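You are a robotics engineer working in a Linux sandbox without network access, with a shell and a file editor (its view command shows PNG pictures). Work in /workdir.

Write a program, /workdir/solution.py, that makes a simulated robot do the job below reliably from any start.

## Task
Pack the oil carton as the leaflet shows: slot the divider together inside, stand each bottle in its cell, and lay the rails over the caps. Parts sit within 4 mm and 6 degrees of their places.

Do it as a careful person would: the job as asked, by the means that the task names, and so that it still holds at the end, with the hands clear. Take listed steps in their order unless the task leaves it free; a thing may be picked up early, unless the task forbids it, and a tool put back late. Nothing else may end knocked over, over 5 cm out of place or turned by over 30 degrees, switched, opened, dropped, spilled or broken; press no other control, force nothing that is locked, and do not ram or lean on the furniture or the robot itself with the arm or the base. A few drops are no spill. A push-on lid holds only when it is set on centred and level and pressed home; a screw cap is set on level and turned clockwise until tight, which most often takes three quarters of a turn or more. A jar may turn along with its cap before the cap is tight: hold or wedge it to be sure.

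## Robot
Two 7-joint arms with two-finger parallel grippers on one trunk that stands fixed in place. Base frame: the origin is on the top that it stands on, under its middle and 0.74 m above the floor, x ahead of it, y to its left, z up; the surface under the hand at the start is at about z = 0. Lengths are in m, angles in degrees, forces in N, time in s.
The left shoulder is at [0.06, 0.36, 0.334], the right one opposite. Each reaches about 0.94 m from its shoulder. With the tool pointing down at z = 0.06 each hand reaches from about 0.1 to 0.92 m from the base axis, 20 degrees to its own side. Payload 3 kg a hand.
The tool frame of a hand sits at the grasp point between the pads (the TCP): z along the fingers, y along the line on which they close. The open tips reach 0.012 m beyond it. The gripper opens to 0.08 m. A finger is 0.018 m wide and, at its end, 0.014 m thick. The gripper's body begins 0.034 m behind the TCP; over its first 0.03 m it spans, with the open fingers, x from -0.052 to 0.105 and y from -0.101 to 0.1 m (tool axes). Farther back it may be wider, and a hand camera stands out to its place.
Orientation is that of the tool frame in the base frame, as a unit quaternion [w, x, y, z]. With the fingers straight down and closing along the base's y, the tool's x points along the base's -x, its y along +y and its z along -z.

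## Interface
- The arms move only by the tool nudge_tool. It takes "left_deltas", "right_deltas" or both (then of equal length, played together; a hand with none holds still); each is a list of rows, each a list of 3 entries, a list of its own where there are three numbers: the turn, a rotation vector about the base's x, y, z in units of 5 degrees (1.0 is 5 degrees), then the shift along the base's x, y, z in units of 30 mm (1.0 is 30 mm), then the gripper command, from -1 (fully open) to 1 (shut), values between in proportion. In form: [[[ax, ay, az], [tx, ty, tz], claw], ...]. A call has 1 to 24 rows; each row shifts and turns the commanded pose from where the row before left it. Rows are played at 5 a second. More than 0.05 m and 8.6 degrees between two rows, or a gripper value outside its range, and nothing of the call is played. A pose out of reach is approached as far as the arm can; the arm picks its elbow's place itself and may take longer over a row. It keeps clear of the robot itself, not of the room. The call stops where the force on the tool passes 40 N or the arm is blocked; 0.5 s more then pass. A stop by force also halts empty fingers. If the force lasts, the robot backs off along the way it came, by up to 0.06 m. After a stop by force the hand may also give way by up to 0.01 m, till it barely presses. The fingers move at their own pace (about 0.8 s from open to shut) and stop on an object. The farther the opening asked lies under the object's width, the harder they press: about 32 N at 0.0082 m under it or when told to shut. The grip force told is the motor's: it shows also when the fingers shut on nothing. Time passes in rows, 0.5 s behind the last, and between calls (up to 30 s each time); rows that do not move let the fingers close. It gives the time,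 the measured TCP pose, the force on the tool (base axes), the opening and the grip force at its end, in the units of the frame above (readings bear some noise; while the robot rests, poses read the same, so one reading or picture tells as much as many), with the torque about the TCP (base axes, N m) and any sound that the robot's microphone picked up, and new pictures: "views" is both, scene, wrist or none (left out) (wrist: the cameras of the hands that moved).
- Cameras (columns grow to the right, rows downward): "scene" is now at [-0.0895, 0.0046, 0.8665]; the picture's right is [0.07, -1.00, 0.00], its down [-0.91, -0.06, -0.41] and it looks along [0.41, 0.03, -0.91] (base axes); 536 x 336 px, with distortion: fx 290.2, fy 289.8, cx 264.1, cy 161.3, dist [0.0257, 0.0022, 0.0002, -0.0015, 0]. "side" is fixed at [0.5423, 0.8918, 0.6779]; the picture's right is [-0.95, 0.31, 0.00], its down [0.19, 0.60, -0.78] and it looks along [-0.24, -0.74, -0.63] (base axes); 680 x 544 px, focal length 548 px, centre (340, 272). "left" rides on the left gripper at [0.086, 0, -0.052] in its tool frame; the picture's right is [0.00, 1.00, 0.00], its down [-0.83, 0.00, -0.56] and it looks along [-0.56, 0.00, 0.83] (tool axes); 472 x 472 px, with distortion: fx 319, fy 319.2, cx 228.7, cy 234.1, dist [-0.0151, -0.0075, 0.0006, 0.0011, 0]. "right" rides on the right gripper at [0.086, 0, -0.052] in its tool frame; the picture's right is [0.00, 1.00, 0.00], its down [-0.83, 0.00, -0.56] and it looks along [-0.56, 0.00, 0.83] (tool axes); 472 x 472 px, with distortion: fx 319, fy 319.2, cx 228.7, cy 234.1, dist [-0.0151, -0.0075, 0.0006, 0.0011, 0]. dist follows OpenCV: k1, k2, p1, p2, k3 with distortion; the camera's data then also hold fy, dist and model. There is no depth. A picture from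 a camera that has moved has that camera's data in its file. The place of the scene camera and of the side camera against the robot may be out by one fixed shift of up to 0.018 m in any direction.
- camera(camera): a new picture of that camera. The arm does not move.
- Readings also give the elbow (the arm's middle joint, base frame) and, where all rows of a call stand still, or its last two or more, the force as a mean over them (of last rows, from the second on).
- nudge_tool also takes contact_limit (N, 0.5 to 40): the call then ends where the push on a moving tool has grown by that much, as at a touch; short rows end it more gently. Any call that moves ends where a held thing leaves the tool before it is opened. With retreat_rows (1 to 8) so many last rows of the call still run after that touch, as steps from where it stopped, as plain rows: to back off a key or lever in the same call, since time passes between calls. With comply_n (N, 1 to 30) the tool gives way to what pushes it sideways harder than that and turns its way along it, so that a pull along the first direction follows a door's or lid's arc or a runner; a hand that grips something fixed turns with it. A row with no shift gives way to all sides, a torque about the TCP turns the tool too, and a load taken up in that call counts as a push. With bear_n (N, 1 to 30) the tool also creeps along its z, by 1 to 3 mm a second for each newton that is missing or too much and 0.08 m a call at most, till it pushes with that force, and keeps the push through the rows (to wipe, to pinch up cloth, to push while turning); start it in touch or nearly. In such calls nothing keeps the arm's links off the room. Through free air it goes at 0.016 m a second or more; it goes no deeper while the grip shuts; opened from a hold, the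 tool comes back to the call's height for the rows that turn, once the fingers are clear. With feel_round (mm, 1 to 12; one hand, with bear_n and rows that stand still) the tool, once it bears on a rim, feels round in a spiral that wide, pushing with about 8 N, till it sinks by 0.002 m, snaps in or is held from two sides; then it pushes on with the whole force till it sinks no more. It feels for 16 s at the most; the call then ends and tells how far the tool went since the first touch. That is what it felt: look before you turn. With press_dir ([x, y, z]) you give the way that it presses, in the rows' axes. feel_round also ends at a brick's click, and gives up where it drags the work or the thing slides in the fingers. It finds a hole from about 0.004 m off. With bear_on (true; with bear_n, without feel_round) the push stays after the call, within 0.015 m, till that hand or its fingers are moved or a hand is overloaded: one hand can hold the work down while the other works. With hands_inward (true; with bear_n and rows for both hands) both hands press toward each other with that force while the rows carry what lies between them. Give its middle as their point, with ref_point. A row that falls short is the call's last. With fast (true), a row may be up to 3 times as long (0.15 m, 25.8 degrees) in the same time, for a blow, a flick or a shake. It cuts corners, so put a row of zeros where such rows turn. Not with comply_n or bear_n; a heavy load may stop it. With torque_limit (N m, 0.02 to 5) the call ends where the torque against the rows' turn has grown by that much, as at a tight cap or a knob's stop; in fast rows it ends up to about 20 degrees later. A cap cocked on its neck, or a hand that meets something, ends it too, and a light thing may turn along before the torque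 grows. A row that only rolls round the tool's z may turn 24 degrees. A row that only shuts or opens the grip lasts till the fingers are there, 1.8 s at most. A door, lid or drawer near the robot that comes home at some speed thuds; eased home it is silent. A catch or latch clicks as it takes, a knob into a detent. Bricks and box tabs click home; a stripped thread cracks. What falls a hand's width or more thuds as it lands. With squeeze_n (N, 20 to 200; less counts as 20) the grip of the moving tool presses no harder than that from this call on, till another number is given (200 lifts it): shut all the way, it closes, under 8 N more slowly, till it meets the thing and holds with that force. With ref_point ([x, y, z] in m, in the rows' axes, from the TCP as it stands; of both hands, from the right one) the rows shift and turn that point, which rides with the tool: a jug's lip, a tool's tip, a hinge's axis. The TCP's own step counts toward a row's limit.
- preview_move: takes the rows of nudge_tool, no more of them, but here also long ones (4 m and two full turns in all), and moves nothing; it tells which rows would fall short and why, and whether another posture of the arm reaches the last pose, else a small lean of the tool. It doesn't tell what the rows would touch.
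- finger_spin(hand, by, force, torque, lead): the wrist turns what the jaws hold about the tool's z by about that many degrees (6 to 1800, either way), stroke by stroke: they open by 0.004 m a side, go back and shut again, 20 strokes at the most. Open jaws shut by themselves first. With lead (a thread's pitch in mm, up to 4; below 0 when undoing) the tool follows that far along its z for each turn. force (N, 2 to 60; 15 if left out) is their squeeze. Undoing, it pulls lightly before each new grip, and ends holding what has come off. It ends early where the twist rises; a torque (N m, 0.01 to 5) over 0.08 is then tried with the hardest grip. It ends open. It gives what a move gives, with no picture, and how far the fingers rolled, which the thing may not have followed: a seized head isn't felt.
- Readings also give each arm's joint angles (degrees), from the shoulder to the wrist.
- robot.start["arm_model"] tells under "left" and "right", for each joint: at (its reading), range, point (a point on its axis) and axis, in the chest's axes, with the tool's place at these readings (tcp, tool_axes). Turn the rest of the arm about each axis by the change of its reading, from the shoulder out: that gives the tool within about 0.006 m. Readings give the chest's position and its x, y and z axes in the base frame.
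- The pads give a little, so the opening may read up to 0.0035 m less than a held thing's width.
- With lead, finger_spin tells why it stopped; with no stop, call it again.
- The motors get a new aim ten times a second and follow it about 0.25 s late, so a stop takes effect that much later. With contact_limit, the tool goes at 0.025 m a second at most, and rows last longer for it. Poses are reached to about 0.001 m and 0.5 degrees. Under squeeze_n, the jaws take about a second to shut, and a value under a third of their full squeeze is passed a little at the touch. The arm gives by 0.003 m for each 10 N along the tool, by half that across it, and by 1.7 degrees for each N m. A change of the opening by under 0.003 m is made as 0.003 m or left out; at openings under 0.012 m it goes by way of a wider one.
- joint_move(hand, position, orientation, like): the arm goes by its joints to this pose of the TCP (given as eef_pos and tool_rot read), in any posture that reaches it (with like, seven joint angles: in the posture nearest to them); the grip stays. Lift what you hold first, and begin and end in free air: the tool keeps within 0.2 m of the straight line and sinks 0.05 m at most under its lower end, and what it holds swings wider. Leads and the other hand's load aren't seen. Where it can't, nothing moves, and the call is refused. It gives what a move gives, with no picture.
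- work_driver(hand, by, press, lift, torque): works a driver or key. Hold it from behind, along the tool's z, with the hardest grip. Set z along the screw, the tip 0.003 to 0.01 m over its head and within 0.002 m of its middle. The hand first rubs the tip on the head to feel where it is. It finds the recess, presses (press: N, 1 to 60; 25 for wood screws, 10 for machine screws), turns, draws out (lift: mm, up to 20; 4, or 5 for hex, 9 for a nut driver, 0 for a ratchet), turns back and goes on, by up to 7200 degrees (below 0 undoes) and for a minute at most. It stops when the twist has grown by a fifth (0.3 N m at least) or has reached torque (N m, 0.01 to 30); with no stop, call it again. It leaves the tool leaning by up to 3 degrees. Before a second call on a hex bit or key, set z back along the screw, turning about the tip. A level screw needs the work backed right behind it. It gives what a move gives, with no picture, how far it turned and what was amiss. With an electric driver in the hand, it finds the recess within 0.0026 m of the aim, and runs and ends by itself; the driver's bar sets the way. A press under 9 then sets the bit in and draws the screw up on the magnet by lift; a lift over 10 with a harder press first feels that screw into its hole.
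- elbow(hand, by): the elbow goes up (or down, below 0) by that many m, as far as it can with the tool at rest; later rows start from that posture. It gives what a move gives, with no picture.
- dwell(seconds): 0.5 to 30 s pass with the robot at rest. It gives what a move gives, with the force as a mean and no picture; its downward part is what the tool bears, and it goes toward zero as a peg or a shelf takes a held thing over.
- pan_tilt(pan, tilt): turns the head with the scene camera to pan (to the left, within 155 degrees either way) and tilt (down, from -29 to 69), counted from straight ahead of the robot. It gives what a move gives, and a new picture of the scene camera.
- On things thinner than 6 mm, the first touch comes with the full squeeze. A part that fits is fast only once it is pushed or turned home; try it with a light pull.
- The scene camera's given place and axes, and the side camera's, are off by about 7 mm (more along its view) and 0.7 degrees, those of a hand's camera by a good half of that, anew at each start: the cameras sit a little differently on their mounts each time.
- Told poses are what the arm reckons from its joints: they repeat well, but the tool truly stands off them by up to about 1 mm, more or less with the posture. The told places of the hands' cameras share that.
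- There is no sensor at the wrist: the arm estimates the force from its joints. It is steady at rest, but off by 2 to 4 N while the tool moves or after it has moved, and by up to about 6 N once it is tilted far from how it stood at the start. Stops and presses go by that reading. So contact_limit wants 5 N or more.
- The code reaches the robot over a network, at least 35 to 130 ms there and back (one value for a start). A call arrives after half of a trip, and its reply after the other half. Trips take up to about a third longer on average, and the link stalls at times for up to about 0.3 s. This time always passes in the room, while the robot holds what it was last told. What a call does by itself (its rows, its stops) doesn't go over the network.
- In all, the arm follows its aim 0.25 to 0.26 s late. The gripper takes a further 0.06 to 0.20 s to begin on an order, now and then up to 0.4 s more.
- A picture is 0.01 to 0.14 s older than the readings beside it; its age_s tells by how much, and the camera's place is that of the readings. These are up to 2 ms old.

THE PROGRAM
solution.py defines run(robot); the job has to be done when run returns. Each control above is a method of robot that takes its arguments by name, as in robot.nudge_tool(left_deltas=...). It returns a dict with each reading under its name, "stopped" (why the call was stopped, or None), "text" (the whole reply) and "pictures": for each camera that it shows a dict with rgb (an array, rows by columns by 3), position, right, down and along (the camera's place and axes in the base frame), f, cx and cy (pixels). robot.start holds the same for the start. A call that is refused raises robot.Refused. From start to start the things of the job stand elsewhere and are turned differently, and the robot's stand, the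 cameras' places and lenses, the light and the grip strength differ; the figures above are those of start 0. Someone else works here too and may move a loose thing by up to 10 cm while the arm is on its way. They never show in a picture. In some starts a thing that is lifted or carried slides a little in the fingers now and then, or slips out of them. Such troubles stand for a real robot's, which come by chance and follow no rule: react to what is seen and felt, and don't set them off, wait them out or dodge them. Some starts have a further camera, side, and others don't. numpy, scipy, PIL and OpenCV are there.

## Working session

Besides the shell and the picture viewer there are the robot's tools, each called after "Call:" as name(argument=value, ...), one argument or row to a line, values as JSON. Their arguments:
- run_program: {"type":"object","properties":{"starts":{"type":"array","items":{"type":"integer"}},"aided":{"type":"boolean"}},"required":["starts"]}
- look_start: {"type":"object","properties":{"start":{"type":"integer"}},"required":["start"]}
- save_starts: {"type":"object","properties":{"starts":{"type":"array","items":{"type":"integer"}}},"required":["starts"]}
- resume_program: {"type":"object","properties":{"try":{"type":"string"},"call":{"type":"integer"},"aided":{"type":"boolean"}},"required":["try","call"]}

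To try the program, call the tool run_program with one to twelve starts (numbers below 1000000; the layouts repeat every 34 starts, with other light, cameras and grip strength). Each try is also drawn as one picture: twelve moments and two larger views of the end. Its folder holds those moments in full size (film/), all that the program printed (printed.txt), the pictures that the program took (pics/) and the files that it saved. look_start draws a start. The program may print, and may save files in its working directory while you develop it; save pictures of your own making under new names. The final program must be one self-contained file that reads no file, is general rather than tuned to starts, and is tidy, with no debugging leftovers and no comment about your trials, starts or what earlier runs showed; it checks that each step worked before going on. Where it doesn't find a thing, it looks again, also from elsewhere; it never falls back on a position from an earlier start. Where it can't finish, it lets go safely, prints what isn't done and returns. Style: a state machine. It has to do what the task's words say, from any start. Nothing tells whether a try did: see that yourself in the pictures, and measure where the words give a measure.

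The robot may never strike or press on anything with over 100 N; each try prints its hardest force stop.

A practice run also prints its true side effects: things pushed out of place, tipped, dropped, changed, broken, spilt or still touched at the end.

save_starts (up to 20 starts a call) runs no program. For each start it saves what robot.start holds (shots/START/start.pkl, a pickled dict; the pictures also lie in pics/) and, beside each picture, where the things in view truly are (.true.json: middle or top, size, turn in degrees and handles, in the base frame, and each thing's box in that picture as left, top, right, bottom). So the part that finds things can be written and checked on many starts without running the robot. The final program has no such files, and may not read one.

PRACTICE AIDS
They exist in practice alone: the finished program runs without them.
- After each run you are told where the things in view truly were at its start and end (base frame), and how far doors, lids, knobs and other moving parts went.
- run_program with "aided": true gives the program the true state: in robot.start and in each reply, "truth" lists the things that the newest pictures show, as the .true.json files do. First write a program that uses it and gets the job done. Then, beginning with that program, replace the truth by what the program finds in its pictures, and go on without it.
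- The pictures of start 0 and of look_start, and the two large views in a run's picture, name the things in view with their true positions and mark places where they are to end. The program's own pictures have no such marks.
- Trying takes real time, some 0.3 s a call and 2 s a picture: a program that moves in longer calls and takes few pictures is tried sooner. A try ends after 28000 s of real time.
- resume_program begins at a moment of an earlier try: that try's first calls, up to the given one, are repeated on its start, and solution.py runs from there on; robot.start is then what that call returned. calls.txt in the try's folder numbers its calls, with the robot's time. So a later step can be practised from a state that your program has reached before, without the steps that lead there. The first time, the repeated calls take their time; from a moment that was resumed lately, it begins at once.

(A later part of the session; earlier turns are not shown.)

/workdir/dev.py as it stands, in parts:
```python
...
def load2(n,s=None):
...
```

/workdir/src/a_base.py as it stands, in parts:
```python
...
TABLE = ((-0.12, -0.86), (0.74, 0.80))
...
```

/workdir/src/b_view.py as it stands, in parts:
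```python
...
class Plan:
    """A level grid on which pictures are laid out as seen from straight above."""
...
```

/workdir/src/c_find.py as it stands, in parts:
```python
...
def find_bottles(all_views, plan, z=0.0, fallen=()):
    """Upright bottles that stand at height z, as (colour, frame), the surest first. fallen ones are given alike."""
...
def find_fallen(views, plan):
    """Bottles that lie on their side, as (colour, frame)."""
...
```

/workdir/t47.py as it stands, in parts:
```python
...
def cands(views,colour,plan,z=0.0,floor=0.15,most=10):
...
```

```bash
cd /workdir && cat src/f_scene.py
```

```text
# ---------------------------------------------------------------- what is known of the table

@dataclass(eq=False)
class Slot:
    """A place in the carton, given in the carton's frame."""
    kind: str
    frame: np.ndarray
    filled: bool = False
    tries: int = 0


@dataclass(eq=False)
class Part:
    """A part that is not packed yet. Its frame lies under its middle, x along its length.

    slot is given for a part that sits badly in that slot. A strip is astray if it lies or leans anyhow.
    """
    kind: str
    frame: np.ndarray
    rack_index: int = None
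    slot: Slot = None
    failures: int = 0
    set_aside: bool = False
    astray: bool = False

    @property
    def fallen(self):
        return self.astray or not is_upright(self.frame)

    def middle(self):
        return apply(self.frame, part_size(self.kind)[2] / 2 * UP)


def leaflet_slots():
    """The places of all parts, in the leaflet's order."""
    def slot(kind, x, y, z=CARTON_FLOOR, yaw=0):
        return Slot(kind, spot_pose((x * CELL_PITCH, y * CELL_PITCH, yaw), z))
    rail_z = CARTON_FLOOR + BOTTLE_HEIGHT + RAIL_WALL - RAIL[2]
    return ([slot("long", 0, y) for y in (-0.5, 0.5)]
            + [slot("short", x, 0, yaw=90) for x in (0, -1, 1)]
            + [slot("blue", x, y) for x in (-1.5, 1.5) for y in (-1, 1)]
            + [slot("green", x, y) for x in (-0.5, 0.5) for y in (-1, 1)]
            + [slot("orange", x, 0) for x in (-1.5, -0.5, 0.5, 1.5)]
            + [slot("rail", 0, y, rail_z) for y in (0, -1, 1)])


def part_size(kind):
    if kind in COLOURS:
        return np.array([2 * BOTTLE_RADIUS, 2 * BOTTLE_RADIUS, BOTTLE_HEIGHT])
    return RAIL if kind == "rail" else np.array([STRIP_LENGTH[kind], STRIP_THICKNESS, STRIP_HEIGHT])


def part_blocks(kind, frame):
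    if kind in COLOURS:
        return [standing(frame, (2 * radius, 2 * radius, height), rounded=True, margin=0.004)
                for radius, height in ((BOTTLE_RADIUS, BOTTLE_SHOULDER + 0.007), (CAP_RADIUS, BOTTLE_HEIGHT))]
    return [standing(frame, part_size(kind), margin=0.002)]


def part_points(kind):
    if kind in COLOURS:
        return bottle_hull()[::2]
    length, width, height = part_size(kind)
    return lattice(np.linspace(-length / 2, length / 2, 9), (-width / 2, width / 2), (0, height))


def part_hull(kind, frame):
    return apply(frame, part_points(kind))


class Scene:
    """Where the carton, the rack, the leaflet and the loose parts are, and which slots are filled."""

    def __init__(self):
        self.carton = self.rack = self.leaflet = None
        self.wall = NEAREST_WALL
        self.racked = list(range(len(RACK_ORDER)))
        self.loose = []
        self.slots = leaflet_slots()

    def frame_of(self, slot):
        return spot_pose(self.carton) @ slot.frame

    def move_carton(self, spot):
        """Takes the carton's new spot; it looks the same after half a turn, so its ends are kept."""
        yaw = spot[2] if self.carton is None else self.carton[2] + wrap(spot[2] - self.carton[2], 180)
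        self.carton = np.r_[spot[:2], yaw]

    def carton_hull(self):
        return apply(spot_pose(self.carton), box_corners(CARTON))

    def in_carton(self, frame):
        return (np.abs((inverse(spot_pose(self.carton)) @ frame)[:2, 3]) < CARTON[:2] / 2).all()

    def in_rack(self, frame):
        return self.rack is not None and (np.abs((inverse(spot_pose(self.rack)) @ frame)[:2, 3]) < RACK[:2] / 2).all()

    def cell_at(self, frame):
        """The bottle's slot in which the frame lies, or None."""
        return next((slot for slot in self.slots if slot.kind in COLOURS
                     and np.linalg.norm((self.frame_of(slot) - frame)[:2, 3]) < 0.012), None)

    def next_slot(self):
        return next((slot for slot in self.slots if not slot.filled), None)

    def misses(self, kind):
        """Tells whether fewer parts of the kind are known than their empty slots need."""
        return sum(part.kind == kind for part in self.loose) < len(self.empty(kind))

    def empty(self, kind):
        return [slot for slot in self.slots if slot.kind == kind and not slot.filled]

    def packed(self, kinds):
        return [slot for slot in self.slots if slot.filled and slot.kind in kinds]

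    def top_layer(self):
        """The packed rails, and the packed bottles that have no rail over them."""
        rails = self.packed(("rail",))
        bare = [slot for slot in self.packed(COLOURS) if all(rail.frame[1, 3] != slot.frame[1, 3] for rail in rails)]
        return [Part(slot.kind, self.frame_of(slot), slot=slot) for slot in rails + bare]

    def packed_hulls(self):
        """Hulls of the packed parts that stand out over the carton's rim."""
        cap = np.vstack([ring(CAP_RADIUS, BOTTLE_HEIGHT), ring(CAP_RADIUS, CARTON[2] - CARTON_FLOOR)])
        return ([apply(self.frame_of(slot), cap) for slot in self.packed(COLOURS)]
                + [part_hull("rail", self.frame_of(slot)) for slot in self.packed(("rail",))])

    def take(self, part):
        self.loose.remove(part)
        self.racked = [i for i in self.racked if i != part.rack_index]

    def settle(self, part):
        """Counts a part that lies in its slot as packed."""
        self.take(part)
        part.slot.filled = True

    def leave(self, part):
        self.loose.append(part)
        if part.rack_index is not None:
            self.racked.append(part.rack_index)

    def blocks(self, without=None):
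        blocks = [standing(pose((self.wall + 0.1, 0, 0)), (0.2, 2.4, 1.2), margin=0.015)]
        if self.leaflet is None:
            blocks += [standing(pose((0.35, 0, 0)), (0.7, 1.8, 0.1)), standing(pose((0.66, 0, 0)), (0.2, 1.8, 0.27))]
        else:
            face = leaflet_frame(self.leaflet)
            blocks += [standing(face, (LEAFLET[0], width, depth), (LEAFLET[0] / 2, 0, -depth), margin=0.007)
                       for width, depth in ((LEAFLET[1], 0.01), (LEAFLET[1] - 0.06, 0.12))]
        if self.carton is not None:
            frame, (length, width, height) = spot_pose(self.carton), CARTON
            for side in (-1, 1):
                blocks += [standing(frame, (0.012, width, height), (side * (length / 2 - 0.006), 0, 0)),
                           standing(frame, (length, 0.012, height), (0, side * (width / 2 - 0.006), 0))]
        if self.rack is not None:
            blocks.append(standing(spot_pose(self.rack), RACK))
        for part in self.loose:
            if part is not without:
                blocks += part_blocks(part.kind, part.frame)
        for slot in self.slots:
            if slot.filled:
                blocks += part_blocks(slot.kind, self.frame_of(slot))
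        return blocks

    def sights(self):
        """The known things as boxes of their true size, for telling what they hide in a picture."""
        frame, (length, width, height) = spot_pose(self.carton), CARTON
        blocks = FIXED_BLOCKS + [standing(spot_pose(self.rack), RACK * (1, 1, 0.2))]
        for side in (-1, 1):
            blocks += [standing(spot_pose(self.rack), RACK * (0.1, 1, 1), (side * RACK_BARS, 0, 0)),
                       standing(frame, (0.009, width, height), (side * (length - 0.009) / 2, 0, 0)),
                       standing(frame, (length, CARTON_WALL, height), (0, side * (width - CARTON_WALL) / 2, 0))]
        parts = [part for part in self.loose if not part.astray]
        parts += [Part(slot.kind, self.frame_of(slot)) for slot in self.slots if slot.filled]
        tops = [standing(part.frame, RAIL * (1, 1, 0.02), RAIL * UP) for part in parts if part.kind == "rail"]
        return blocks + tops + [block for part in parts for block in part_blocks(part.kind, part.frame)]

    def edge_maps(self, views):
        leaflet = apply(leaflet_frame(self.leaflet), lattice((0, 1), (-0.5, 0.5), (0,)) * (*LEAFLET, 0))
        return [EdgeMap(view.without([leaflet]), self.sights()) for view in views]

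    def free_frames(self, part):
        """Frames on the table at which the part would lie well clear of everything, the roomiest first."""
        blocks = FIXED_BLOCKS[1:] + self.blocks(part) + [standing(spot_pose(self.carton), CARTON)]
        yaws = (0,) if part.kind in COLOURS else range(0, 180, 30)
        leftmost = max(NARROWEST_TABLE - 0.1, self.carton[1], self.rack[1], *(item.frame[1, 3] for item in self.loose))
        spots = lattice(np.arange(0.2, 0.56, 0.025), np.arange(-0.6, leftmost, 0.025), yaws)
        frames = np.array([spot_pose(spot) for spot in spots])
        points = part_points(part.kind)[::2] @ frames[:, :3, :3].swapaxes(1, 2) + frames[:, None, :3, 3]
        gaps = np.min([block.distance(points.reshape(-1, 3)).reshape(len(frames), -1).min(1) for block in blocks], 0)
        return [frames[i] for i in np.argsort(-gaps) if gaps[i] > 0.025]


# ---------------------------------------------------------------- choosing grips

@dataclass
class Hold:
    """A pose of the tool in a part's frame. The penalty tells how ill it suits for taking the part on to the carton."""
    frame: np.ndarray
    cost: float
    penalty: float = 0.0


class Grip(Enum):
    PROPER = auto()     # as the part goes into the carton
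    ASTRIDE = auto()    # across the whole width of a fallen part
    PRESS = auto()      # closed fingertips on top of a fallen part


@dataclass
class Handling:
    """How one kind of part is handled."""
    kind: str
    holds: list
    turns: tuple        # yaws under which the part looks the same
    drops: tuple        # heights over its seat at which it may be let go
    hover: float        # height of its foot while it is carried
    opening: float      # opening to take it
    release: float      # opening to let it go
    width: tuple        # range of the opening while it is held
    engaged: float      # height over its seat under which it finds its own way down
    clasp: float = 0.0  # opening asked while it is held
    squeeze: float = 200
    sink: float = 0.0   # how far beyond the hold the fingertips feel for what the part lies on
    rolls: tuple = (0,)  # turns about its top edge that the closing fingers may give a strip
    grip: Grip = Grip.PROPER

    def frames(self):
        return [hold.frame for hold in self.holds]


def handling(kind):
    """How a part is held on its way into the carton."""
    if kind in COLOURS:
        tilts = ((10, 0), (0, 0.1), (20, 0.6), (30, 2), (45, 5), (60, 7), (75, 9), (90, 11),
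                 (-12, 2), (-25, 5), (-40, 7), (-50, 8), (-60, 10), (-75, 11), (-90, 11))
        holds = [Hold(tool_pose((0, 0, 0.087), 0, tilt), cost) for tilt, cost in tilts]
        return Handling(kind, holds, tuple(range(0, 360, 15)), (0.0008,), 0.118, 0.042, 0.031, (0.015, 0.025), 0.02)
    if kind == "rail":
        tilts = ((10, 0), (0, 0.3), (20, 0.8), (28, 1.8), (34, 3), (-12, 3), (45, 7))
        places = ((0.015, 0), (0.0, 1), (0.035, 2), (0.055, 8), (0.075, 10), (-0.02, 10), (-0.05, 12), (-0.075, 14))
        holds = [Hold(tool_pose((-along, 0, RAIL[2] - 0.0008), 0, tilt), cost + 40 * abs(along - 0.015), penalty)
                 for tilt, cost in tilts for along, penalty in places if tilt < 40 or along < -0.04]
        return Handling(kind, holds, (0, 180), (0.0008,), 0.16, 0.042, 0.039, (0.0278, 0.034), 0.005, 0.0265, 20)
    tilts = ((15, 0), (8, 0.6), (0, 1.2), (24, 1.5), (33, 3))
    depths = ((0.009, 0), (0.003, 0.8), (0.0, 1.4))
    holds = [Hold(tool_pose((0, 0, STRIP_HEIGHT - depth), 0, tilt), cost + extra)
             for tilt, cost in tilts for depth, extra in depths if tilt < 30 or depth < 0.005]
    return Handling(kind, holds, (0, 180), (0.001, 0.005, 0.01), 0.118, 0.022, 0.014, (0.0008, 0.005), 0.03)


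def righting(kind):
    """The proper holds of a strip, also off its middle, for one that leans and is righted by the closing fingers."""
    how = handling(kind)
    places = {"long": (0, -0.03, 0.03, -0.07, 0.07), "short": (0, -0.048, 0.048)}[kind]
    holds = [Hold(shifted(hold.frame, (along, 0, 0)), hold.cost + 60 * abs(along))
             for hold in how.holds for along in places]
    return replace(how, holds=holds, rolls=(0, -14, 14, -28, 28))


def astride(kind):
    """Holds round a fallen bottle's body, or lightly on the two long edges of a fallen strip."""
    how = replace(handling(kind), grip=Grip.ASTRIDE)
    if kind in COLOURS:
        shallow = pose((0, 0, -0.005))
        holds = [Hold(tool_pose((0, 0, z), 0, tilt) @ shallow, 100 * abs(z - 0.035), 10 * (not 0 < tilt < 80))
                 for z, tilt in lattice((0.012, 0.03, 0.047), (50, 70, 90, 110, 130, -50, -70, -90, -110, -130))]
        return replace(how, holds=holds, opening=0.056, release=0.052, width=(0.035, 0.043))
    face = pose(STRIP_HEIGHT / 2 * UP, turn([90, 0, 0]))
    places = {"long": (0.025, 0.072, 0.09), "short": (0.01, 0.06)}[kind]
    holds = []
    for along, side, yaw, tilt in lattice(places, (-1, 1), (0, 180), range(-45, 46, 15)):
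        frame = face @ tip_pose((side * along, 0, 0.003), yaw, tilt)
        covers_middle = side * apply(frame, (0, 0, -0.07))[0] < 0.055
        holds.append(Hold(frame, abs(tilt) / 10 + 30 * along, 10 * covers_middle))
    return replace(how, holds=holds, opening=0.076, release=0.076, width=(0.058, 0.064),
                   clasp=0.06, squeeze=20, sink=0.009)


def pressing(part):
    """Holds in which the closed fingertips stand on a lying part."""
    if part.kind in COLOURS:
        axis, places = part.frame[:3, 2], apply(part.frame, [0.03 * UP]) + BOTTLE_RADIUS * UP
    else:
        axis = part.frame[:3, 0]
        places = part.middle() + np.outer((-0.44, -0.3, 0, 0.3, 0.44), STRIP_LENGTH[part.kind] * axis)
    holds = [Hold(inverse(part.frame) @ tip_pose(place + 0.004 * UP, heading(axis) + yaw, tilt), abs(tilt) / 10)
             for place in places for yaw, tilt in lattice((0, 90, 180, 270), range(-60, 61, 15))]
    return replace(handling(part.kind), holds=holds, turns=(0,), drops=(0,), opening=0, release=0,
                   sink=0.012, grip=Grip.PRESS)


@dataclass
class Option:
    """A way to stand over a part or a place: the part's frame, the hold, and the posture after the shift lift."""
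    cost: float
    frame: np.ndarray
    hold: int
    opening: float
    joints: np.ndarray
    drop: float
    lift: np.ndarray


@dataclass
class Move:
    """One part's way to a slot of the carton or, without a slot, to a free frame on the table."""
    cost: float
    arm: Arm
    part: Part
    how: Handling
    pick: Option
    goal: np.ndarray
    slot: Slot = None
    place: Option = None
    attempts: int = 0
    tried: list = field(default_factory=list)

    @property
    def hold(self):
        return self.how.holds[self.pick.hold].frame


SWINGS = ((0.0,), (-45.0, 45.0), (-80.0, 80.0))
EFFORTS = [(swings, slant) for swings in SWINGS[:2] for slant in (0.0, 0.08)] + [(SWINGS[2], 0.0)]
EASY_COST = 8.0
HARD_COST = 12.0
STANDOFF = 0.035
LOOKING_OPENING = 0.04


def way_up(tool):
    """The steepest direction in which the tool's pads can slide off what is between them."""
< truncated lines 336-353 >
...t(itertools.product(range(len(holds)), how.turns, drops))
    frames = [frame @ spot_pose((0, 0, yaw)) for _, yaw, _ in combos]
    low = np.array([shifted(f, drop * UP) @ holds[i] for f, (i, _, drop) in zip(frames, combos)])
    outward = slant * unit(frame[:2, 3] - space.arm.chain.shoulder[:2])
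    rise = max(how.hover - part_hull(how.kind, frame)[:, 2].min(), 0.07)
    lifts = np.array([(*outward, rise - drop) for _, _, drop in combos])
    ways = np.linspace([STANDOFF * way_up(tool) for tool in low], lifts, 3) if slant or frame[2, 2] < 0.999 else [lifts]
    stops = [low] + [np.array([shifted(tool, by) for tool, by in zip(low, way)]) for way in ways]
    openings = [opening] + [max(opening, LOOKING_OPENING)] * (len(ways) - 1) + [FULL_OPENING]
    costs, joints = space.rate(stops, [hand_points(opening) for opening in openings], swings)
    tips = lattice((-1, 1), (-1, 1), (1,)) * (FINGERTIP + (0, opening / 2 + 0.02, 0))
    costs[(tips @ low[:, 2, :3].T + low[:, 2, 3]).min(0) < 0.002 - how.sink] = np.inf
    found = [Option(2 * cost / len(stops) + 80 * drop + 15 * slant, f, i, opening, q, drop, lift)
             for cost, f, (i, _, drop), q, lift in zip(costs, frames, combos, joints, lifts) if np.isfinite(cost)
             and (not slant or space.is_clear(part_hull(how.kind, f) + np.linspace(STANDOFF * UP, lift, 8)[:, None]))]
    return sorted(found, key=lambda option: option.cost)


def way_cost(start, goal):
    """Cost of going from one posture to another."""
    return np.abs(np.subtract(goal, start)).max(-1) / 100


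def cheapest(moves):
    return min((move for move in moves if move is not None), key=lambda move: move.cost, default=None)


class Planner:
    """Chooses the part, the arm, the grip and the posture for each move."""

    def __init__(self, arms, scene):
        self.arms, self.scene = arms, scene

    def other(self, arm):
        return self.arms[arm is self.arms[0]]

    def space(self, arm, without=None):
        """The arm's room while the other arm is parked."""
        strips = [part for part in self.scene.loose if part.kind in STRIP_LENGTH and part is not without]
        edges = [part_hull(part.kind, part.frame) for part in strips if without is not None and without.fallen]
        return Space(arm, self.other(arm).chain, self.other(arm).parked, self.scene.blocks(without), edges)

    def picks(self, arm, part, how, swings=(0.0,), slant=0.0):
        opening = how.release if self.scene.in_carton(part.frame) else how.opening
        space, edge, found = self.space(arm, part), pose((STRIP_HEIGHT - 0.008) * UP), []
        for roll in how.rolls:
            frame = part.frame @ edge @ pose(axes=turn([roll, 0, 0])) @ inverse(edge)
            if frame[2, 2] >= part.frame[2, 2] - 0.01:
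                found += [replace(pick, cost=pick.cost + abs(roll) / 10)
                          for pick in options(space, how, frame, how.frames(), opening, swings=swings, slant=slant)]
        return sorted(found, key=lambda pick: pick.cost)

    def moves(self, arm, part, how, goals, swings=(0.0,), slant=0.0):
        """The arm's ways of taking the part to the goals, which are frames with a cost of their own."""
        picks = self.picks(arm, part, how, swings, slant)[:60]
        used, space = sorted({pick.hold for pick in picks}), self.space(arm, part)
        for goal, extra in goals if picks else ():
            places = options(space, how, goal, [how.holds[i].frame for i in used], how.release, how.drops, swings)
            for pick in picks:
                rest = [place.cost + way_cost(pick.joints, place.joints)
                        for place in places if used[place.hold] == pick.hold]
                if rest:
                    hold = how.holds[pick.hold]
                    cost = pick.cost + min(rest) + 0.7 * way_cost(arm.joints, pick.joints) + 2 * part.failures
                    cost += extra + hold.cost + hold.penalty * self.scene.in_carton(goal)
                    yield Move(cost, arm, part, how, pick, goal)

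    def best_move(self, parts, goals, holding=handling):
        """The cheapest move of one of the parts to one of the goals, or None."""
        best = None
        for effort in EFFORTS if goals else ():
            best = cheapest([best] + [move for arm in self.arms for part in parts
                                      for move in self.moves(arm, part, holding(part.kind), goals, *effort)])
            if best is not None and best.cost < EASY_COST + goals[0][1]:
                break
        return best

    def spare_goals(self, part, away_from=()):
        """Free frames, each with the cost of taking the part from there to a slot of its kind; the cheapest first."""
        slot = min((slot for slot in self.scene.slots if slot.kind == part.kind), key=lambda slot: slot.filled)
        seat, tried, goals = self.scene.frame_of(slot), [], []
        for frame in self.scene.free_frames(part):
            out = [np.linalg.norm(frame[:2, 3] - arm.chain.shoulder[:2]) for arm in self.arms]
            crowded = any(np.linalg.norm(frame[:2, 3] - other[:2, 3]) < 0.22 for other in away_from)
            known = any((np.abs(wrap(pose_spot(frame) - spot, 180)) < (0.11, 0.11, 50)).all() for spot in tried)
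            if 0.33 < min(out) < 0.55 and not crowded and not known:
                tried.append(pose_spot(frame))
                move = cheapest(move for arm in self.arms for move in
                                self.moves(arm, Part(part.kind, frame), handling(part.kind), [(seat, 0)]))
                if move is not None:
                    goals.append((frame, move.cost))
                if len(tried) == 24:
                    break
        return sorted(goals, key=lambda goal: goal[1])[:12]

    def lying_goals(self, part, spare):
        """Frames at the spare goals where a fallen part would lie handy, each with its cost; the cheapest first."""
        how, goals = astride(part.kind), []
        holds = [hold.frame for hold in how.holds if not hold.penalty]
        for (frame, _), yaw in itertools.product(spare[:5], range(0, 360, 90)):
            frame = laid(part.kind, (*frame[:2, 3], yaw))
            costs = [pick.cost for arm in self.arms
                     for pick in options(self.space(arm, part), how, frame, holds, how.opening)]
            if costs and self.space(self.arms[0], part).is_clear(part_hull(part.kind, frame)):
                goals.append((frame, HARD_COST + min(costs)))
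        return sorted(goals, key=lambda goal: goal[1])[:8]

    def plan(self, slot, parts):
        """The next move towards filling the slot with one of the parts. What is astray or gets hemmed in goes first."""
        urgent = [part for part in self.scene.loose
                  if part.astray or slot.kind in COLOURS and self.gets_hemmed_in(part)]
        for part in sorted(urgent, key=lambda part: part in parts):
            move = self.fetch(slot, [part]) if part in parts else self.best_move([part], self.spare_goals(part))
            if move is None and not part.astray:
                move = self.clear_around([part])
            if move is not None:
                return move
        rest = [part for part in parts if not part.astray]
        return self.fetch(slot, rest) or self.clear_around(parts)

    def fetch(self, slot, parts):
        """The move that takes one of the parts straight to the slot or, if that is hard, to a handier place first."""
        move = self.best_move(parts, [(self.scene.frame_of(slot), 0)])
        if move is not None:
            move.slot = slot
        movable = [part for part in parts if part.kind not in STRIP_LENGTH and (move is None or not part.set_aside)]
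        if movable and (move is None or move.cost > HARD_COST):
            move = cheapest([move, self.best_move(movable, self.spare_goals(movable[0]))])
        for part in parts:
            if move is None and part.fallen:
                rescue = self.rescue_bottle(part) if part.kind in COLOURS else self.rescue_strip(part, slot)
                move = rescue or self.drag(part)
        return move

    def rescue_bottle(self, part):
        """A move that stands a fallen bottle up, or lays it down where it is easier to take; or None."""
        spare = self.spare_goals(part)
        lying = self.lying_goals(part, spare)
        return self.best_move([part], spare + lying, astride) or self.best_move([part], lying)

    def rescue_strip(self, part, slot):
        """A move that rights a fallen strip, offers it to the other hand, or lays it down more handily; or None."""
        seat, how = self.scene.frame_of(slot), astride(part.kind)
        move = self.best_move([part], [(seat, 0)], righting)
        if move is not None:
            return replace(move, slot=slot)
        extras = [hold.cost + hold.penalty for hold in how.holds]
        moves = [Move(pick.cost + extras[pick.hold], arm, part, how, pick, seat, slot)
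                 for arm in self.arms for swings in SWINGS[:2] for pick in self.picks(arm, part, how, swings)]
        for move in sorted(moves, key=lambda move: move.cost)[:6]:
            if self.meeting(move, move.hold) is not None:
                return move
        return self.best_move([part], self.lying_goals(part, self.spare_goals(part)), astride) if moves else None

    def meeting(self, move, hold):
        """The posture in which the move's arm holds out its strip, and the other arm's move from there on; or None."""
        giver, taker, how = move.arm, self.other(move.arm), handling(move.part.kind)
        usable = {place.hold for swings in SWINGS for place in
                  options(self.space(taker, move.part), how, move.goal, how.frames(), how.release, how.drops, swings)}
        frames = np.array([spot_pose((x, y, yaw), 0.24) @ pose(axes=turn([roll, 0, 0])) for x, y, yaw, roll in
                           lattice((0.3, 0.42), (-0.1, 0.1), range(0, 360, 30), (-55, -35, 35, 55))])
        hand = [hand_points(FULL_OPENING)]
        costs, postures = self.space(giver, move.part).rate([frames @ hold], hand)
        reach = [self.space(taker, move.part).rate([frames @ spot_pose((0, 0, yaw)) @ how.holds[0].frame], hand)[0]
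                 for yaw in how.turns]
        rough, found = costs + np.min(reach, axis=0), []
        for i in np.argsort(rough)[:min(12, np.isfinite(rough).sum())]:
            space = Space(taker, giver.chain, postures[i], self.scene.blocks(move.part))
            picks = [pick for pick in options(space, how, frames[i], how.frames(), how.opening) if pick.hold in usable]
            onward = cheapest(replace(move, arm=taker, how=how, pick=pick,
                                      cost=costs[i] + pick.cost + how.holds[pick.hold].cost) for pick in picks)
            found += [] if onward is None else [(postures[i], onward)]
        return next((item for item in sorted(found, key=lambda item: item[1].cost) if self.can_withdraw(*item)), None)

    def can_withdraw(self, posture, onward):
        """Tells whether the arm that holds out a strip in the posture gets away once the other has taken it."""
        taker, giver, frame = onward.arm, self.other(onward.arm), onward.pick.frame
        gripping, _ = taker.chain.solve((frame @ onward.hold)[None], onward.pick.joints[None])
        away, reached = giver.chain.solve(withdrawn(giver.chain.forward(posture)[0][0], frame)[None], posture[None])
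        blocks = self.scene.blocks(onward.part) + part_blocks(onward.part.kind, frame)
        space, hand = Space(giver, taker.chain, gripping[0], blocks), hand_points(FULL_OPENING)
        return reached[0] and space.room(away, hand)[0] > 0.005 and space.route(away[0], giver.parked, hand) is not None

    def drag(self, part):
        """A move that slides a lying part along the table to where it can be taken across its width, or None."""
        hull, is_bottle = part_hull(part.kind, part.frame), part.kind in COLOURS
        if hull[:, 2].max() > 0.05 or not is_bottle and abs(part.frame[2, 1]) < 0.8:
            return None
        bearings = heading(part.frame[:, 2 if is_bottle else 0]) + np.arange(0, 360, 180 if is_bottle else 45)
        blocks = FIXED_BLOCKS[1:] + self.scene.blocks(part)
        for distance, bearing in itertools.product(np.arange(0.03, 0.22, 0.03), bearings):
            path = np.linspace(0, distance + 0.02, 10)[:, None] * spot_pose((0, 0, bearing))[:3, 0]
            gaps = np.array([[block.distance(hull + shift).min() for block in blocks] for shift in path])
            if (gaps < np.minimum(gaps[0], 0) - 0.003).any() or not self.can_take(part, distance * unit(path[-1])):
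                continue
            goals, hand = [(shifted(part.frame, path[-1]), 0)], hand_points(0)
            move = cheapest(move for arm in self.arms for swings in SWINGS[:2]
                            for move in self.moves(arm, part, pressing(part), goals, swings)
                            if self.space(arm, part).is_clear(apply(part.frame @ move.hold, hand) + path[:, None]))
            if move is not None:
                return move
        return None

    def can_take(self, part, shift):
        """Tells whether the part, once it is shifted, can be taken across its width with ease."""
        how, frame = astride(part.kind), shifted(part.frame, shift)
        return any(pick.cost < EASY_COST for arm in self.arms
                   for pick in options(self.space(arm, part), how, frame, how.frames(), how.opening))

    def gets_hemmed_in(self, part):
        """Tells whether the part stands so near the carton that it could hardly be taken once that is full."""
        full = copy.copy(self.scene)
        if part.slot is not None or part.set_aside or np.linalg.norm(part.frame[:2, 3] - full.carton[:2]) > 0.25:
            return False
        full.loose, full.slots = [], [replace(slot, filled=True) for slot in full.slots]
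        how, later = handling(part.kind), Planner(self.arms, full)
        holds = [hold.frame for hold in how.holds if hold.cost < EASY_COST]
        picks = (pick for swings in SWINGS for arm in self.arms
                 for pick in options(later.space(arm), how, part.frame, holds, how.opening, swings=swings))
        return not any(pick.cost < HARD_COST for pick in picks)

    def clear_around(self, parts):
        """A move that takes the nearest loose neighbour of the parts out of their way, or None."""
        def distance(other):
            return min(np.linalg.norm(other.frame[:2, 3] - part.frame[:2, 3]) for part in parts)

        frames = [part.frame for part in parts] + [spot_pose(self.scene.carton)]
        for other in sorted(self.scene.loose, key=distance):
            movable = other.kind not in STRIP_LENGTH and other.slot is None and not other.set_aside
            if movable and 0 < distance(other) < 0.25:
                move = self.best_move([other], self.spare_goals(other, frames))
                if move is not None:
                    return move
        return None
```

```bash
cd /workdir && sed -n 1,260p src/h_job.py
```

```text
# ---------------------------------------------------------------- the job

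class State(Enum):
    WAKE = auto()
    SURVEY = auto()
    CALIBRATE = auto()
    LOCATE = auto()
    SEARCH = auto()
    RUMMAGE = auto()
    CHOOSE = auto()
    APPROACH = auto()
    GRASP = auto()
    DRAG = auto()
    HAND_OVER = auto()
    CARRY = auto()
    INSERT = auto()
    PUT_BACK = auto()
    SET_DOWN = auto()
    VERIFY = auto()
    INSPECT = auto()
    LOST = auto()
    FINISH = auto()
    STOP = auto()


SURVEY_POINTS = ((0.33, 0.55), (0.42, 0.27), (0.25, 0.02))
SURVEY_YAWS = (0, 0, 30, -30, 60, -60, 15, -15)
MOST_TRIES = 16
MOST_ATTEMPTS = 6
MOST_FAULTS = 4
TOUCH = 10
LIGHT_TOUCH = 5


class Job:
    """The state machine. Each state is the method of its name, which returns the next state."""

    def __init__(self, robot):
        self.arms = [Arm(robot, name) for name in HANDS]
        self.refused = robot.Refused
        self.scene = Scene()
        self.crew = Crew(self.arms, self.scene)
        self.planner = Planner(self.arms, self.scene)
        self.move = self.whereabouts = None
        self.overview = []
        self.calibrated = self.overlooked = self.inspected = self.searched = False
        self.surveys = 0

    def run(self):
        state, faults = State.WAKE, 0
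        while state is not State.STOP:
            if any(arm.lost_load() for arm in self.arms):
                state = State.LOST
            say('--', state.name)  #D
            try:
                state = getattr(self, state.name.lower())()
            except (self.refused, ValueError) as fault:
                say('CRASH', traceback.format_exc())  #D
                print(f"The step {state.name} failed: {fault}")
                faults += 1
                state = State.SURVEY if faults < MOST_FAULTS else State.FINISH if faults == MOST_FAULTS else State.STOP
        missing = [slot.kind for slot in self.scene.slots if not slot.filled]
        print("Not packed: " + ", ".join(missing) if missing else "The carton is packed.")

    def is_carrying(self):
        return any(arm.load is not None for arm in self.arms)

    # -------- states that find things

    def wake(self):
        """Opens the hands and takes them up into free air."""
        for arm in self.arms:
            x, y, z = arm.tool[:3, 3]
            clear = pose((min(x, max(x - 0.06, 0.5)), y, max(z, 0.4)), arm.tool[:3, :3])
            arm.slide(clear, step=0.04, opening=FULL_OPENING)
        return State.SURVEY

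    def survey(self):
        """Takes pictures of the whole table, from other sides each time that it has not led to a packed part."""
        if self.surveys == len(SURVEY_YAWS):
            return State.PUT_BACK if self.is_carrying() else State.FINISH
        yaws = SURVEY_YAWS[self.surveys] + np.array((0, -15, 15, -30, 30) if self.surveys else (0,))
        self.surveys += 1
        self.overview, self.searched = [], False
        for arm in self.arms[::-1]:
            views = [self.crew.look_at(arm, (x, arm.side * y, 0), 0.55, yaws) for x, y in SURVEY_POINTS[::-arm.side]]
            views = [view for view in views if view is not None]
            if views and not self.calibrated:
                middle = min(views, key=lambda view: abs(view.camera[1, 3]))
                arm.eye.white = np.median(middle.raw[100:320].reshape(-1, 3), axis=0)
                calibrate_on_pads(arm.eye, views)
            self.overview += views
        if not self.overview:
            return State.SURVEY
        scene, carton = self.scene, find_carton(self.overview, Plan(*TABLE, 0.005), self.scene.carton)
        if scene.leaflet is None:
            leaflet, score = find_leaflet(self.overview)
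            say('leaflet', leaflet * MM, round(score, 2))  #D
            if score < 0.65 - 0.05 * self.surveys:
                return State.SURVEY
            scene.leaflet, scene.wall = leaflet, find_wall(self.overview, leaflet)
        if carton is None:
            return State.SURVEY
        scene.move_carton(carton)
        return State.LOCATE if self.calibrated else State.CALIBRATE

    def calibrate(self):
        """Finds each camera's place on its mount from the carton, seen from two sides."""
        scene = self.scene
        for arm in self.arms[::-1]:
            sides = [-arm.side * np.arange(first, first + 61, 20) for first in (110, -20)]
            views = [self.crew.look_at(arm, (*scene.carton[:2], 0.03), 0.3, yaws) for yaws in sides]
            views = [view for view in views if view is not None]
            views += [view for view in self.overview if view.eye is arm.eye and view.sees(scene.carton_hull()).all()]
            fit = calibrate_on_carton(arm.eye, views, scene.carton) if views else None
            if fit: say('calib', arm.name, len(views), fit.x[:3] * 1000, fit.x[3:6], fit.x[6:9] * MM, round(fit.support, 2))  #D
            if fit is None or fit.support < 0.6:
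                return State.SURVEY
            scene.carton = fit.x[6:9]
        self.calibrated = True
        return State.LOCATE

    def locate(self):
        """Finds the loose parts in the survey's pictures."""
        scene, views = self.scene, self.overview
        known = [scene.carton_hull()] + scene.packed_hulls()
        fallen = find_fallen(views, Plan(*TABLE, 0.004))
        bottles = fallen + find_bottles(views, Plan(*TABLE, 0.002), fallen=fallen)
        parts = [Part(colour, frame) for colour, frame in bottles if not scene.in_carton(frame)]
        rails = find_rails(views, Plan(*TABLE, 0.003), known)
        parts += [Part("rail", frame) for frame in rails if not scene.in_rack(frame)]
        for part, old in itertools.product(parts, scene.loose):
            if part.kind == old.kind and np.linalg.norm(part.frame[:3, 3] - old.frame[:3, 3]) < 0.02:
                part.failures, part.set_aside = old.failures, old.set_aside
        scene.loose = parts + [part for part in scene.loose if part.slot is not None]
        known += [part_hull(part.kind, part.frame) for part in parts]
        strip_is_astray = sum(not slot.filled for slot in scene.slots if slot.kind in STRIP_LENGTH) > len(scene.racked)
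        if scene.racked and not self.is_carrying() and not self.locate_rack(known) and not strip_is_astray:
            return State.SURVEY
        scene.loose += [Part(RACK_ORDER[i], rack_frame(scene.rack, i), i) for i in scene.racked]
        say('survey', scene.carton * MM, scene.rack * MM, scene.leaflet, scene.wall, ''.join(sorted(p.kind[0] for p in scene.loose)))  #D
        keep('scene', scene)  #D
        return State.CARRY if self.is_carrying() else State.CHOOSE

    def locate_rack(self, known):
        scene = self.scene
        untouched = len(scene.racked) == len(RACK_ORDER)
        spot = find_rack(self.overview, Plan(*TABLE, 0.005), known) if untouched else scene.rack
        for distance, reach, turn_reach in ((0.27, 0.04, 14), (0.36, 0.12, 35)) if spot is not None else ():
            view = self.crew.look_with(self.arms, (*spot[:2], 0.05), distance, range(0, 360, 15))
            if view is not None:
                found, score = fit_rack(view.without(known), spot, scene.racked, reach, turn_reach)
                say('rack', found * MM, score)  #D
                if score > 0.5:
                    scene.rack = found
                    return True
        return False

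    def search(self):
        """Looks into the carton for a part that is missing from the table."""
        scene, slot = self.scene, self.scene.next_slot()
        view = self.overlook(self.arms)
        if view is None:
            return State.SURVEY
        self.searched = True
        if slot.kind in STRIP_LENGTH and self.surveys % 2 == 0:
            return State.RUMMAGE
        if slot.kind not in COLOURS:
            for other in scene.empty(slot.kind):
                part = Part(slot.kind, scene.frame_of(other), slot=other)
                if scene.misses(slot.kind) and not self.check(view, part):
                    part.slot = slot
            return State.RUMMAGE if slot.kind in STRIP_LENGTH and scene.misses(slot.kind) else State.CHOOSE
        for colour, frame in find_bottles([view], Plan.around(scene.carton, 0.13, 0.002), CARTON_FLOOR):
            cell = scene.cell_at(frame)
            say('search', colour, None if cell is None else (cell.kind, cell.filled))  #D
            if colour != slot.kind or cell is None or cell.filled:
                continue
            if cell.kind == colour:
                self.check(view, Part(colour, scene.frame_of(cell), slot=cell))
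            else:
                scene.loose.append(Part(colour, frame, slot=slot))
        return State.CHOOSE

    def rummage(self):
        """Looks from all round for a fallen strip: where it was last known, or else where the survey hints at it."""
        scene, kind = self.scene, self.scene.next_slot().kind
        if self.whereabouts is None:
            frame, _ = find_stray(scene.edge_maps(self.overview), kind, scene.carton, 1.0)
            self.whereabouts = scene.carton if frame is None else Part(kind, frame).middle()
        target, self.whereabouts = (*self.whereabouts[:2], 0.05), None
        views = [self.crew.look_with(self.arms, target, 0.4, range(0, 360, 30))]
        views += [self.crew.look_with(self.arms, target, 0.36, yaw + np.array((0, -20, 20, -35, 35)), (5, 15))
                  for yaw in (0, 90, 180, 270)]
        views = [view for view in views if view is not None]
        frame, score = find_stray(scene.edge_maps(views), kind, target, 0.25) if len(views) > 2 else (None, 0)
        keep('target', target); keep('scene', scene); keep('stray', frame)  #D
        say('stray', len(views), round(score, 2), None if frame is None else (Part(kind, frame).middle() * 1000, frame[:3, 2]))  #D
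        if score < 0.16:
            return State.SURVEY
        scene.loose.append(Part(kind, frame, astray=True))
        return State.CHOOSE

    def confirm_carton(self, arm, view):
        """Trims the carton's spot by a close view; tells whether that view leaves no doubt of it."""
        scene, view = self.scene, view.without(arm.load_hulls())
        rim = view.without(scene.packed_hulls())
        near = fit_carton([rim], scene.carton, (3, 2, 2), (0.0007, 0.0007, 0.4))
        far = fit_carton([rim], scene.carton, (16, 10, 5, 3, 2))
        if self.overlooked:
            agrees = near.support > 0.5
        else:
            agrees = near.support > max(0.6, far.support - 0.04) and near.weakest_support > 0.33
        say('carton', agrees, (near.x - scene.carton) * MM, round(near.support, 2), round(near.weakest_support, 2), (far.x - scene.carton) * MM, round(far.support, 2))  #D
        if agrees:
            scene.carton = near.x
        elif self.move.part.kind == "rail":
            agrees = any(shows_in_place(view, part) for part in scene.top_layer())
        return agrees

    def overlook(self, arms):
        """Finds the carton anew from straight above it; gives that view, or None."""
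        scene = self.scene
        view = self.crew.look_with(arms, (*scene.carton[:2], CARTON[2]), 0.26, scene.carton[2] + np.arange(0, 360, 30))
        if view is None:
            return None
        known, rough = scene.carton, find_carton([view], Plan.around(scene.carton, 0.3, 0.005))
        for start in [known] if rough is None else [known, rough]:
            scene.move_carton(start)
            fit = fit_carton([view.without(scene.packed_hulls())], scene.carton, (6, 3, 2, 2))
            say('overlook', (fit.x - known) * MM, round(fit.support, 2), round(fit.weakest_support, 2))  #D
            if fit.support > 0.55 and fit.weakest_support > 0.3:
                scene.carton = fit.x
            elif not any(shows_in_place(view, part) for part in scene.top_layer()):
                continue
            self.overlooked = True
            return view
        scene.carton = known
        return None

    # -------- states that fetch one part

    def choose(self):
        """Plans the next move, in the order of the leaflet."""
        scene, slot = self.scene, self.scene.next_slot()
        if not self.inspected and (slot is None or slot.kind == "rail" and not scene.packed(("rail",))):
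            return State.INSPECT
        if slot is None or slot.tries == MOST_TRIES:
            return State.FINISH
        if scene.misses(slot.kind) and not self.searched:
            return State.SEARCH
        parts = ([part for part in scene.loose if part.slot is slot]
                 or [part for part in scene.loose if part.kind == slot.kind and part.slot is None])
        self.move = self.planner.plan(slot, parts) if parts else None
        if self.move is None:
            say('NO PLAN', slot.kind, len(parts))  #D
            if parts and parts[0].slot is slot and is_seated(slot.kind, parts[0].frame, scene.frame_of(slot), 0.0055):
                print(f"A part ({slot.kind}) sits a little off its place and can't be taken again.")
```

```bash
cd /workdir && export OMP_NUM_THREADS=1 && grep -n "\.error" src/*.py | head -20; cat > t48.py <<'E'
from t47 import *
V,D=load2(33,275); views=[V[i] for i in range(6)]
print([(p[0],p[1][:2,3].round(3).tolist()) for p in D['keep']['scene'][0]['loose'] if p[0]=='orange'])
for o in cands(views,'orange',Plan(*TABLE,0.002))[:7]: print('  ',o[0],round(o[1],2),np.array(o[2]),np.array(o[3]))
f=find_fallen(views, Plan(*TABLE, 0.004)); print(f)
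print([(c,fr[:2,3].round(3)) for c,fr in find_bottles(views,Plan(*TABLE,0.002),fallen=f) if c=='orange'])
print([ (t['name'],t['centre']) for t in tr(275%34) if 'orange' in t['name']])
E
python t48.py
```

```text
src/b_view.py:34:        return self.tool @ camera_mount(self.eye.error)
src/b_view.py:298:    eye.error = fit_outlines(lambda x: [pad_sighting(v) for v in views], start, MOUNT_SPREAD, (6, 3, 2)).x
src/b_view.py:309:    start = np.r_[eye.error, fit_carton(views, spot, (12, 8, 5)).x, np.zeros(3 * len(views))]
src/b_view.py:313:    eye.error = fit.x[:6]
src/c_find.py:384:                                 camera_mount(seen_by.eye.error)).reshape(-1, len(x), 2)
src/g_crew.py:54:        mount = camera_mount(arm.eye.error)
[('orange', [0.155, -0.229]), ('orange', [0.081, -0.061]), ('orange', [0.204, -0.4])]
   [ 0.15 -0.23] 0.78 [0.81 0.65 0.83 0.82] [0.98 1.   1.   1.  ]
   [ 0.39 -0.26] 0.74 [0.74 0.75] [1.   1.   0.61]
   [ 0.08 -0.06] 0.72 [0.71 0.74] [0.92 0.98]
   [ 0.2 -0.4] 0.61 [0.61 0.61] [1. 1.]
   [0.41 0.42] 0.27 [0.28 0.26] [0.5 0.4]
   [ 0.55 -0.06] 0.26 [0.27 0.25] [0.58 0.46 0.56]
   [0.37 0.42] 0.25 [0.27 0.24] [0.29 0.25]
[]
[('orange', array([ 0.15, -0.23])), ('orange', array([ 0.39, -0.26])), ('orange', array([ 0.08, -0.06])), ('orange', array([ 0.2, -0.4]))]
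[('orange oil bottle', [0.203, -0.4, 0.048]), ('orange oil bottle', [0.081, -0.061, 0.048]), ('orange oil bottle', [0.393, -0.263, 0.048]), ('orange oil bottle', [0.154, -0.229, 0.048])]
```

```bash
cd /workdir && export OMP_NUM_THREADS=1 && diff src_034/c_find.py src/c_find.py | head -80; grep -n "orange" runs/033_start275/out.txt | head -20 | cut -c1-200; grep -n "survey" runs/033_start275/out.txt | cut -c1-200; cat devhook.py
```

```text
1a2
> 
69c70,71
<     yield Outline(view, view.whiteness, *joined(*(arc(BOTTLE_RADIUS, z, facing, way) for z, way in zip(LABEL, (1, -1)))), pixels)
---
>     label = joined(*(arc(BOTTLE_RADIUS, z, facing, way) for z, way in zip(LABEL, (1, -1))))
>     yield Outline(view, view.whiteness, *label, pixels)
71,72c73,74
<         bands = (0, LABEL[0]), (LABEL[1], BOTTLE_SHOULDER)
<         yield Outline(view, tint, *joined(*(flanks(BOTTLE_RADIUS, *band, eye) for band in bands)), pixels, 0.015, tolerance=1.5)
---
>         sides = joined(*(flanks(BOTTLE_RADIUS, *band, eye) for band in ((0, LABEL[0]), (LABEL[1], BOTTLE_SHOULDER))))
>         yield Outline(view, tint, *sides, pixels, 0.015, tolerance=1.5)
102c104,105
<                 yield Outline(view, tint, *rail_outline(view.opening + PAD_GIVE if held else RAIL[1]), pixels, 0.025, tolerance=2.3)
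---
>                 width = view.opening + PAD_GIVE if held else RAIL[1]
>                 yield Outline(view, tint, *rail_outline(width), pixels, 0.025, tolerance=2.3)
168c171,172
<     merits = [score(fit) * min(1, fit.seen.mean() / max(fits[0].seen.mean(), 0.1)) - 0.06 * (i > 0) - 0.08 * (i >= near) for i, fit in enumerate(fits)]
---
>     merits = [score(fit) * min(1, fit.seen.mean() / max(fits[0].seen.mean(), 0.1)) - 0.06 * (i > 0) - 0.08 * (i >= near)
>               for i, fit in enumerate(fits)]
179c183,184
<         views = [view.without([apply(frame, bottle_hull()) for kind, frame in fallen if kind == colour]) for view in all_views]
---
>         lying = [apply(frame, bottle_hull()) for kind, frame in fallen if kind == colour]
>         views = [view.without(lying) for view in all_views]
184c189,190
<             score = np.minimum(plan.mean(top, disc) - 0.5 * np.maximum(plan.mean(top, rim), 0), 5 * plan.mean(shoulder, disc))
---
>             cap = plan.mean(top, disc) - 0.5 * np.maximum(plan.mean(top, rim), 0)
>             score = np.minimum(cap, 5 * plan.mean(shoulder, disc))
210,212c216,218
<     laid = [plan.lay(view, feature(view), z) for view in views]
<     count = sum(shown.astype(np.float32) for _, shown in laid)
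<     return sum(values * shown for values, shown in laid) / np.maximum(count, 1), count > 0
---
>     layers = [plan.lay(view, feature(view), z) for view in views]
>     count = sum(shown.astype(np.float32) for _, shown in layers)
>     return sum(values * shown for values, shown in layers) / np.maximum(count, 1), count > 0
233c239
<         for spot, score in best_turned(plan, range(0, 360, 12), score_at, 0.4, 0.05, 20):
---
>         for spot, _ in best_turned(plan, range(0, 360, 12), score_at, 0.4, 0.05, 20):
237c243
<             say('fallen', colour, spot * MM, round(score, 2), len(seeing), fit and round(fit.support, 2))  #D
---
>             if fit and fit.support > 0.5: say('fallen', colour, spot * MM, round(_, 2), len(seeing), fit and round(fit.support, 2))  #D
244c250
<     """The carton's spot: the best fit of its outline where it was last seen or at a large brown or dark patch; or None."""
---
>     """The spot where the carton's outline fits best: where it was last seen or at a brown or dark patch; or None."""
277c283,286
<     card, shown = blend(plan, views, lambda v: cleared(v, np.clip(v.tint("card") / 0.6, 0, 1) * v.brown(), known), RAIL[2])
---
>     def bright_card(view):
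>         return cleared(view, np.clip(view.tint("card") / 0.6, 0, 1) * view.brown(), known)
> 
>     card, shown = blend(plan, views, bright_card, RAIL[2])
355c364,365
<     return frames[i] @ pose(((best[i] + shift[i] - scores.shape[1] // 2) * FLUTE_STEP, 0, 0)), scores[i, best[i]] + rise[i]
---
>     along = (best[i] + shift[i] - scores.shape[1] // 2) * FLUTE_STEP
>     return frames[i] @ pose((along, 0, 0)), scores[i, best[i]] + rise[i]
391a402
>         nearby = lattice(range(-2, 3), range(-3, 4), range(-3, 4)) * steps
393c404
<             move, frame, match = best_of(move + lattice(range(-2, 3), range(-3, 4), range(-3, 4)) * steps / 2 ** halving)
---
>             move, frame, match = best_of(move + nearby / 2 ** halving)
435a447,460
> def paper_contrast(views, spot):
>     """How clearly the leaflet's margin stands out from what lies beyond it: the mean over its foot and its sides."""
>     length, half = LEAFLET[0], LEAFLET[1] / 2
>     sides = [((length, half, 0), (0, half, 0)), ((0, half, 0), (0, -half, 0)), ((0, -half, 0), (length, -half, 0))]
>     papers, contrasts = [cv2.blur(view.tint("paper"), (3, 3)) for view in views], []
>     for side in sides:
>         points, tangents = segments([side], 0.004, 0.01)
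>         both = apply(leaflet_frame(spot), [points + way * np.cross(UP, tangents) for way in (0.005, -0.008)])
11:#26 v8 fallen orange [280. 460. 180.] 0.55 2 0.25
12:#26 v8 fallen orange [380. 456.   0.] 0.54 2 0.25
13:#26 v8 fallen orange [ 328. -412.  216.] 0.5 2 0.24
14:#26 v8 fallen orange [288. 392. 180.] 0.46 3 0.24
15:#26 v8 fallen orange [388. 392.   0.] 0.45 3 0.23
16:#26 v8 fallen orange [ 404. -352.   36.] 0.45 3 0.25
17:#26 v8 fallen orange [724. 148.  84.] 0.42 1 0.19
18:#26 v8 fallen orange [ -60. -736.  276.] 0.4 0 None
96:#163 v50 fallen orange [380. 456.   0.] 0.57 2 0.31
97:#163 v50 fallen orange [280. 464.   0.] 0.56 2 0.16
98:#163 v50 fallen orange [ 328. -412.  216.] 0.5 2 0.27
99:#163 v50 fallen orange [388. 392.   0.] 0.49 3 0.26
100:#163 v50 fallen orange [288. 392.   0.] 0.47 3 0.14
101:#163 v50 fallen orange [ 404. -352.   36.] 0.46 2 0.29
102:#163 v50 fallen orange [724. 144.  84.] 0.43 1 0.22
103:#163 v50 fallen orange [ 396. -244.  264.] 0.43 3 0.23
117:#188 v58 fallen orange [380. 456.   0.] 0.56 2 0.26
118:#188 v58 fallen orange [276. 460. 180.] 0.52 2 0.29
119:#188 v58 fallen orange [388. 392.   0.] 0.51 3 0.26
120:#188 v58 fallen orange [288. 392.   0.] 0.49 3 0.14
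20:#28 v9 survey [370.29  65.97   1.52] [368.61 254.8    4.6 ] [0.53 0.05 1.94] 0.754 bbbbggggllooorrrsss
104:#163 v50 survey [368.77  68.92   1.51] [368.61 254.8    4.6 ] [0.53 0.05 1.94] 0.754 bbbbggggoooorrr
126:#188 v58 survey [368.6   69.08   1.59] [368.61 254.8    4.6 ] [0.53 0.05 1.94] 0.754 bbbbggggoooorrr

import pickle, time, traceback, copy
np.set_printoptions(precision=2, suppress=True, linewidth=220)
MM = np.array([1000, 1000, 1])
DEV = {'views': [], 'keep': {}, 'job': None, 'calls': 0, 'out': None, 'last': None, 'state': ''}
def say(*a):
    if a[0] == '--':
        DEV['state'] = a[1]
        if a[1] in ('GRASP', 'RELEASE', 'VERIFY', 'APPROACH', 'CARRY'): return
    print('#%d v%d' % (DEV['calls'], len(DEV['views']) - 1), *[round(float(x), 4) if isinstance(x, (float, np.floating)) else x for x in a], file=DEV['out'], flush=True)
def keep(name, x):
    if isinstance(x, Scene): x = dict(carton=x.carton, rack=x.rack, leaflet=x.leaflet, wall=x.wall, loose=[(p.kind, p.frame.copy()) for p in x.loose])
    DEV['keep'].setdefault(name, []).append(copy.deepcopy(x))
def logged(arm, view):
    j = DEV['job']; m = j.move
    DEV['views'].append(dict(hand=arm.name, call=DEV['calls'], tool=view.tool, opening=view.opening, state=DEV['state'], kind=m.part.kind if m else None,
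        in_hand=None if arm.load is None else arm.load.in_hand.copy(), carton=None if j.scene.carton is None else j.scene.carton.copy(), slot=None if m is None or m.slot is None else j.scene.slots.index(m.slot),
        filled=[s.filled for s in j.scene.slots], truth=DEV['last'].get('truth'), pic={k: v for k, v in DEV['last']['pictures'][arm.name].items() if k != 'rgb'}))
    return view
class Spy:
    def __init__(s, robot): s.r = robot; s.start = robot.start; s.Refused = robot.Refused; s.log = []
    def __getattr__(s, name):
        def call(**k):
            DEV['calls'] += 1
            try: reply = getattr(s.r, name)(**k)
            except s.r.Refused as e:
                say('REFUSED', name, str(e)[:150]); raise
            DEV['last'] = reply
            s.log.append((DEV['calls'], name, k, {a: b for a, b in reply.items() if a not in ('pictures', 'text')}))
            odd = {a: b for a, b in reply.items() if b is not None and not (a in ('text', 'pictures', 'time', 'truth', 'taken') or 'joints allow' in a or 'so far' in a or 'every row' in a or a.startswith(('left_', 'right_', 'chest', 'head')))}
            if odd: say('NOTE', name, str(odd)[:230])
            return reply
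        return call
def dev_run(robot):
    DEV['out'] = open('out.txt', 'w'); spy = Spy(robot); t = time.process_time()
    DEV['job'] = job = Job(spy)
    try:
        if 'preset' in globals(): preset(job)
        job.run()
    except BaseException: say('CRASH', traceback.format_exc()); print('CRASH')
    import resource; say('END cpu', round(time.process_time() - t), 'MB', resource.getrusage(resource.RUSAGE_SELF).ru_maxrss // 1024, 'time', [l[3].get('time') for l in spy.log if l[3].get('time')][-1:])
    pickle.dump(dict(views=DEV['views'], keep=DEV['keep'], log=spy.log, eyes={a.name: (a.eye.error, a.eye.white) for a in job.arms}), open('dev.pkl', 'wb'))
```

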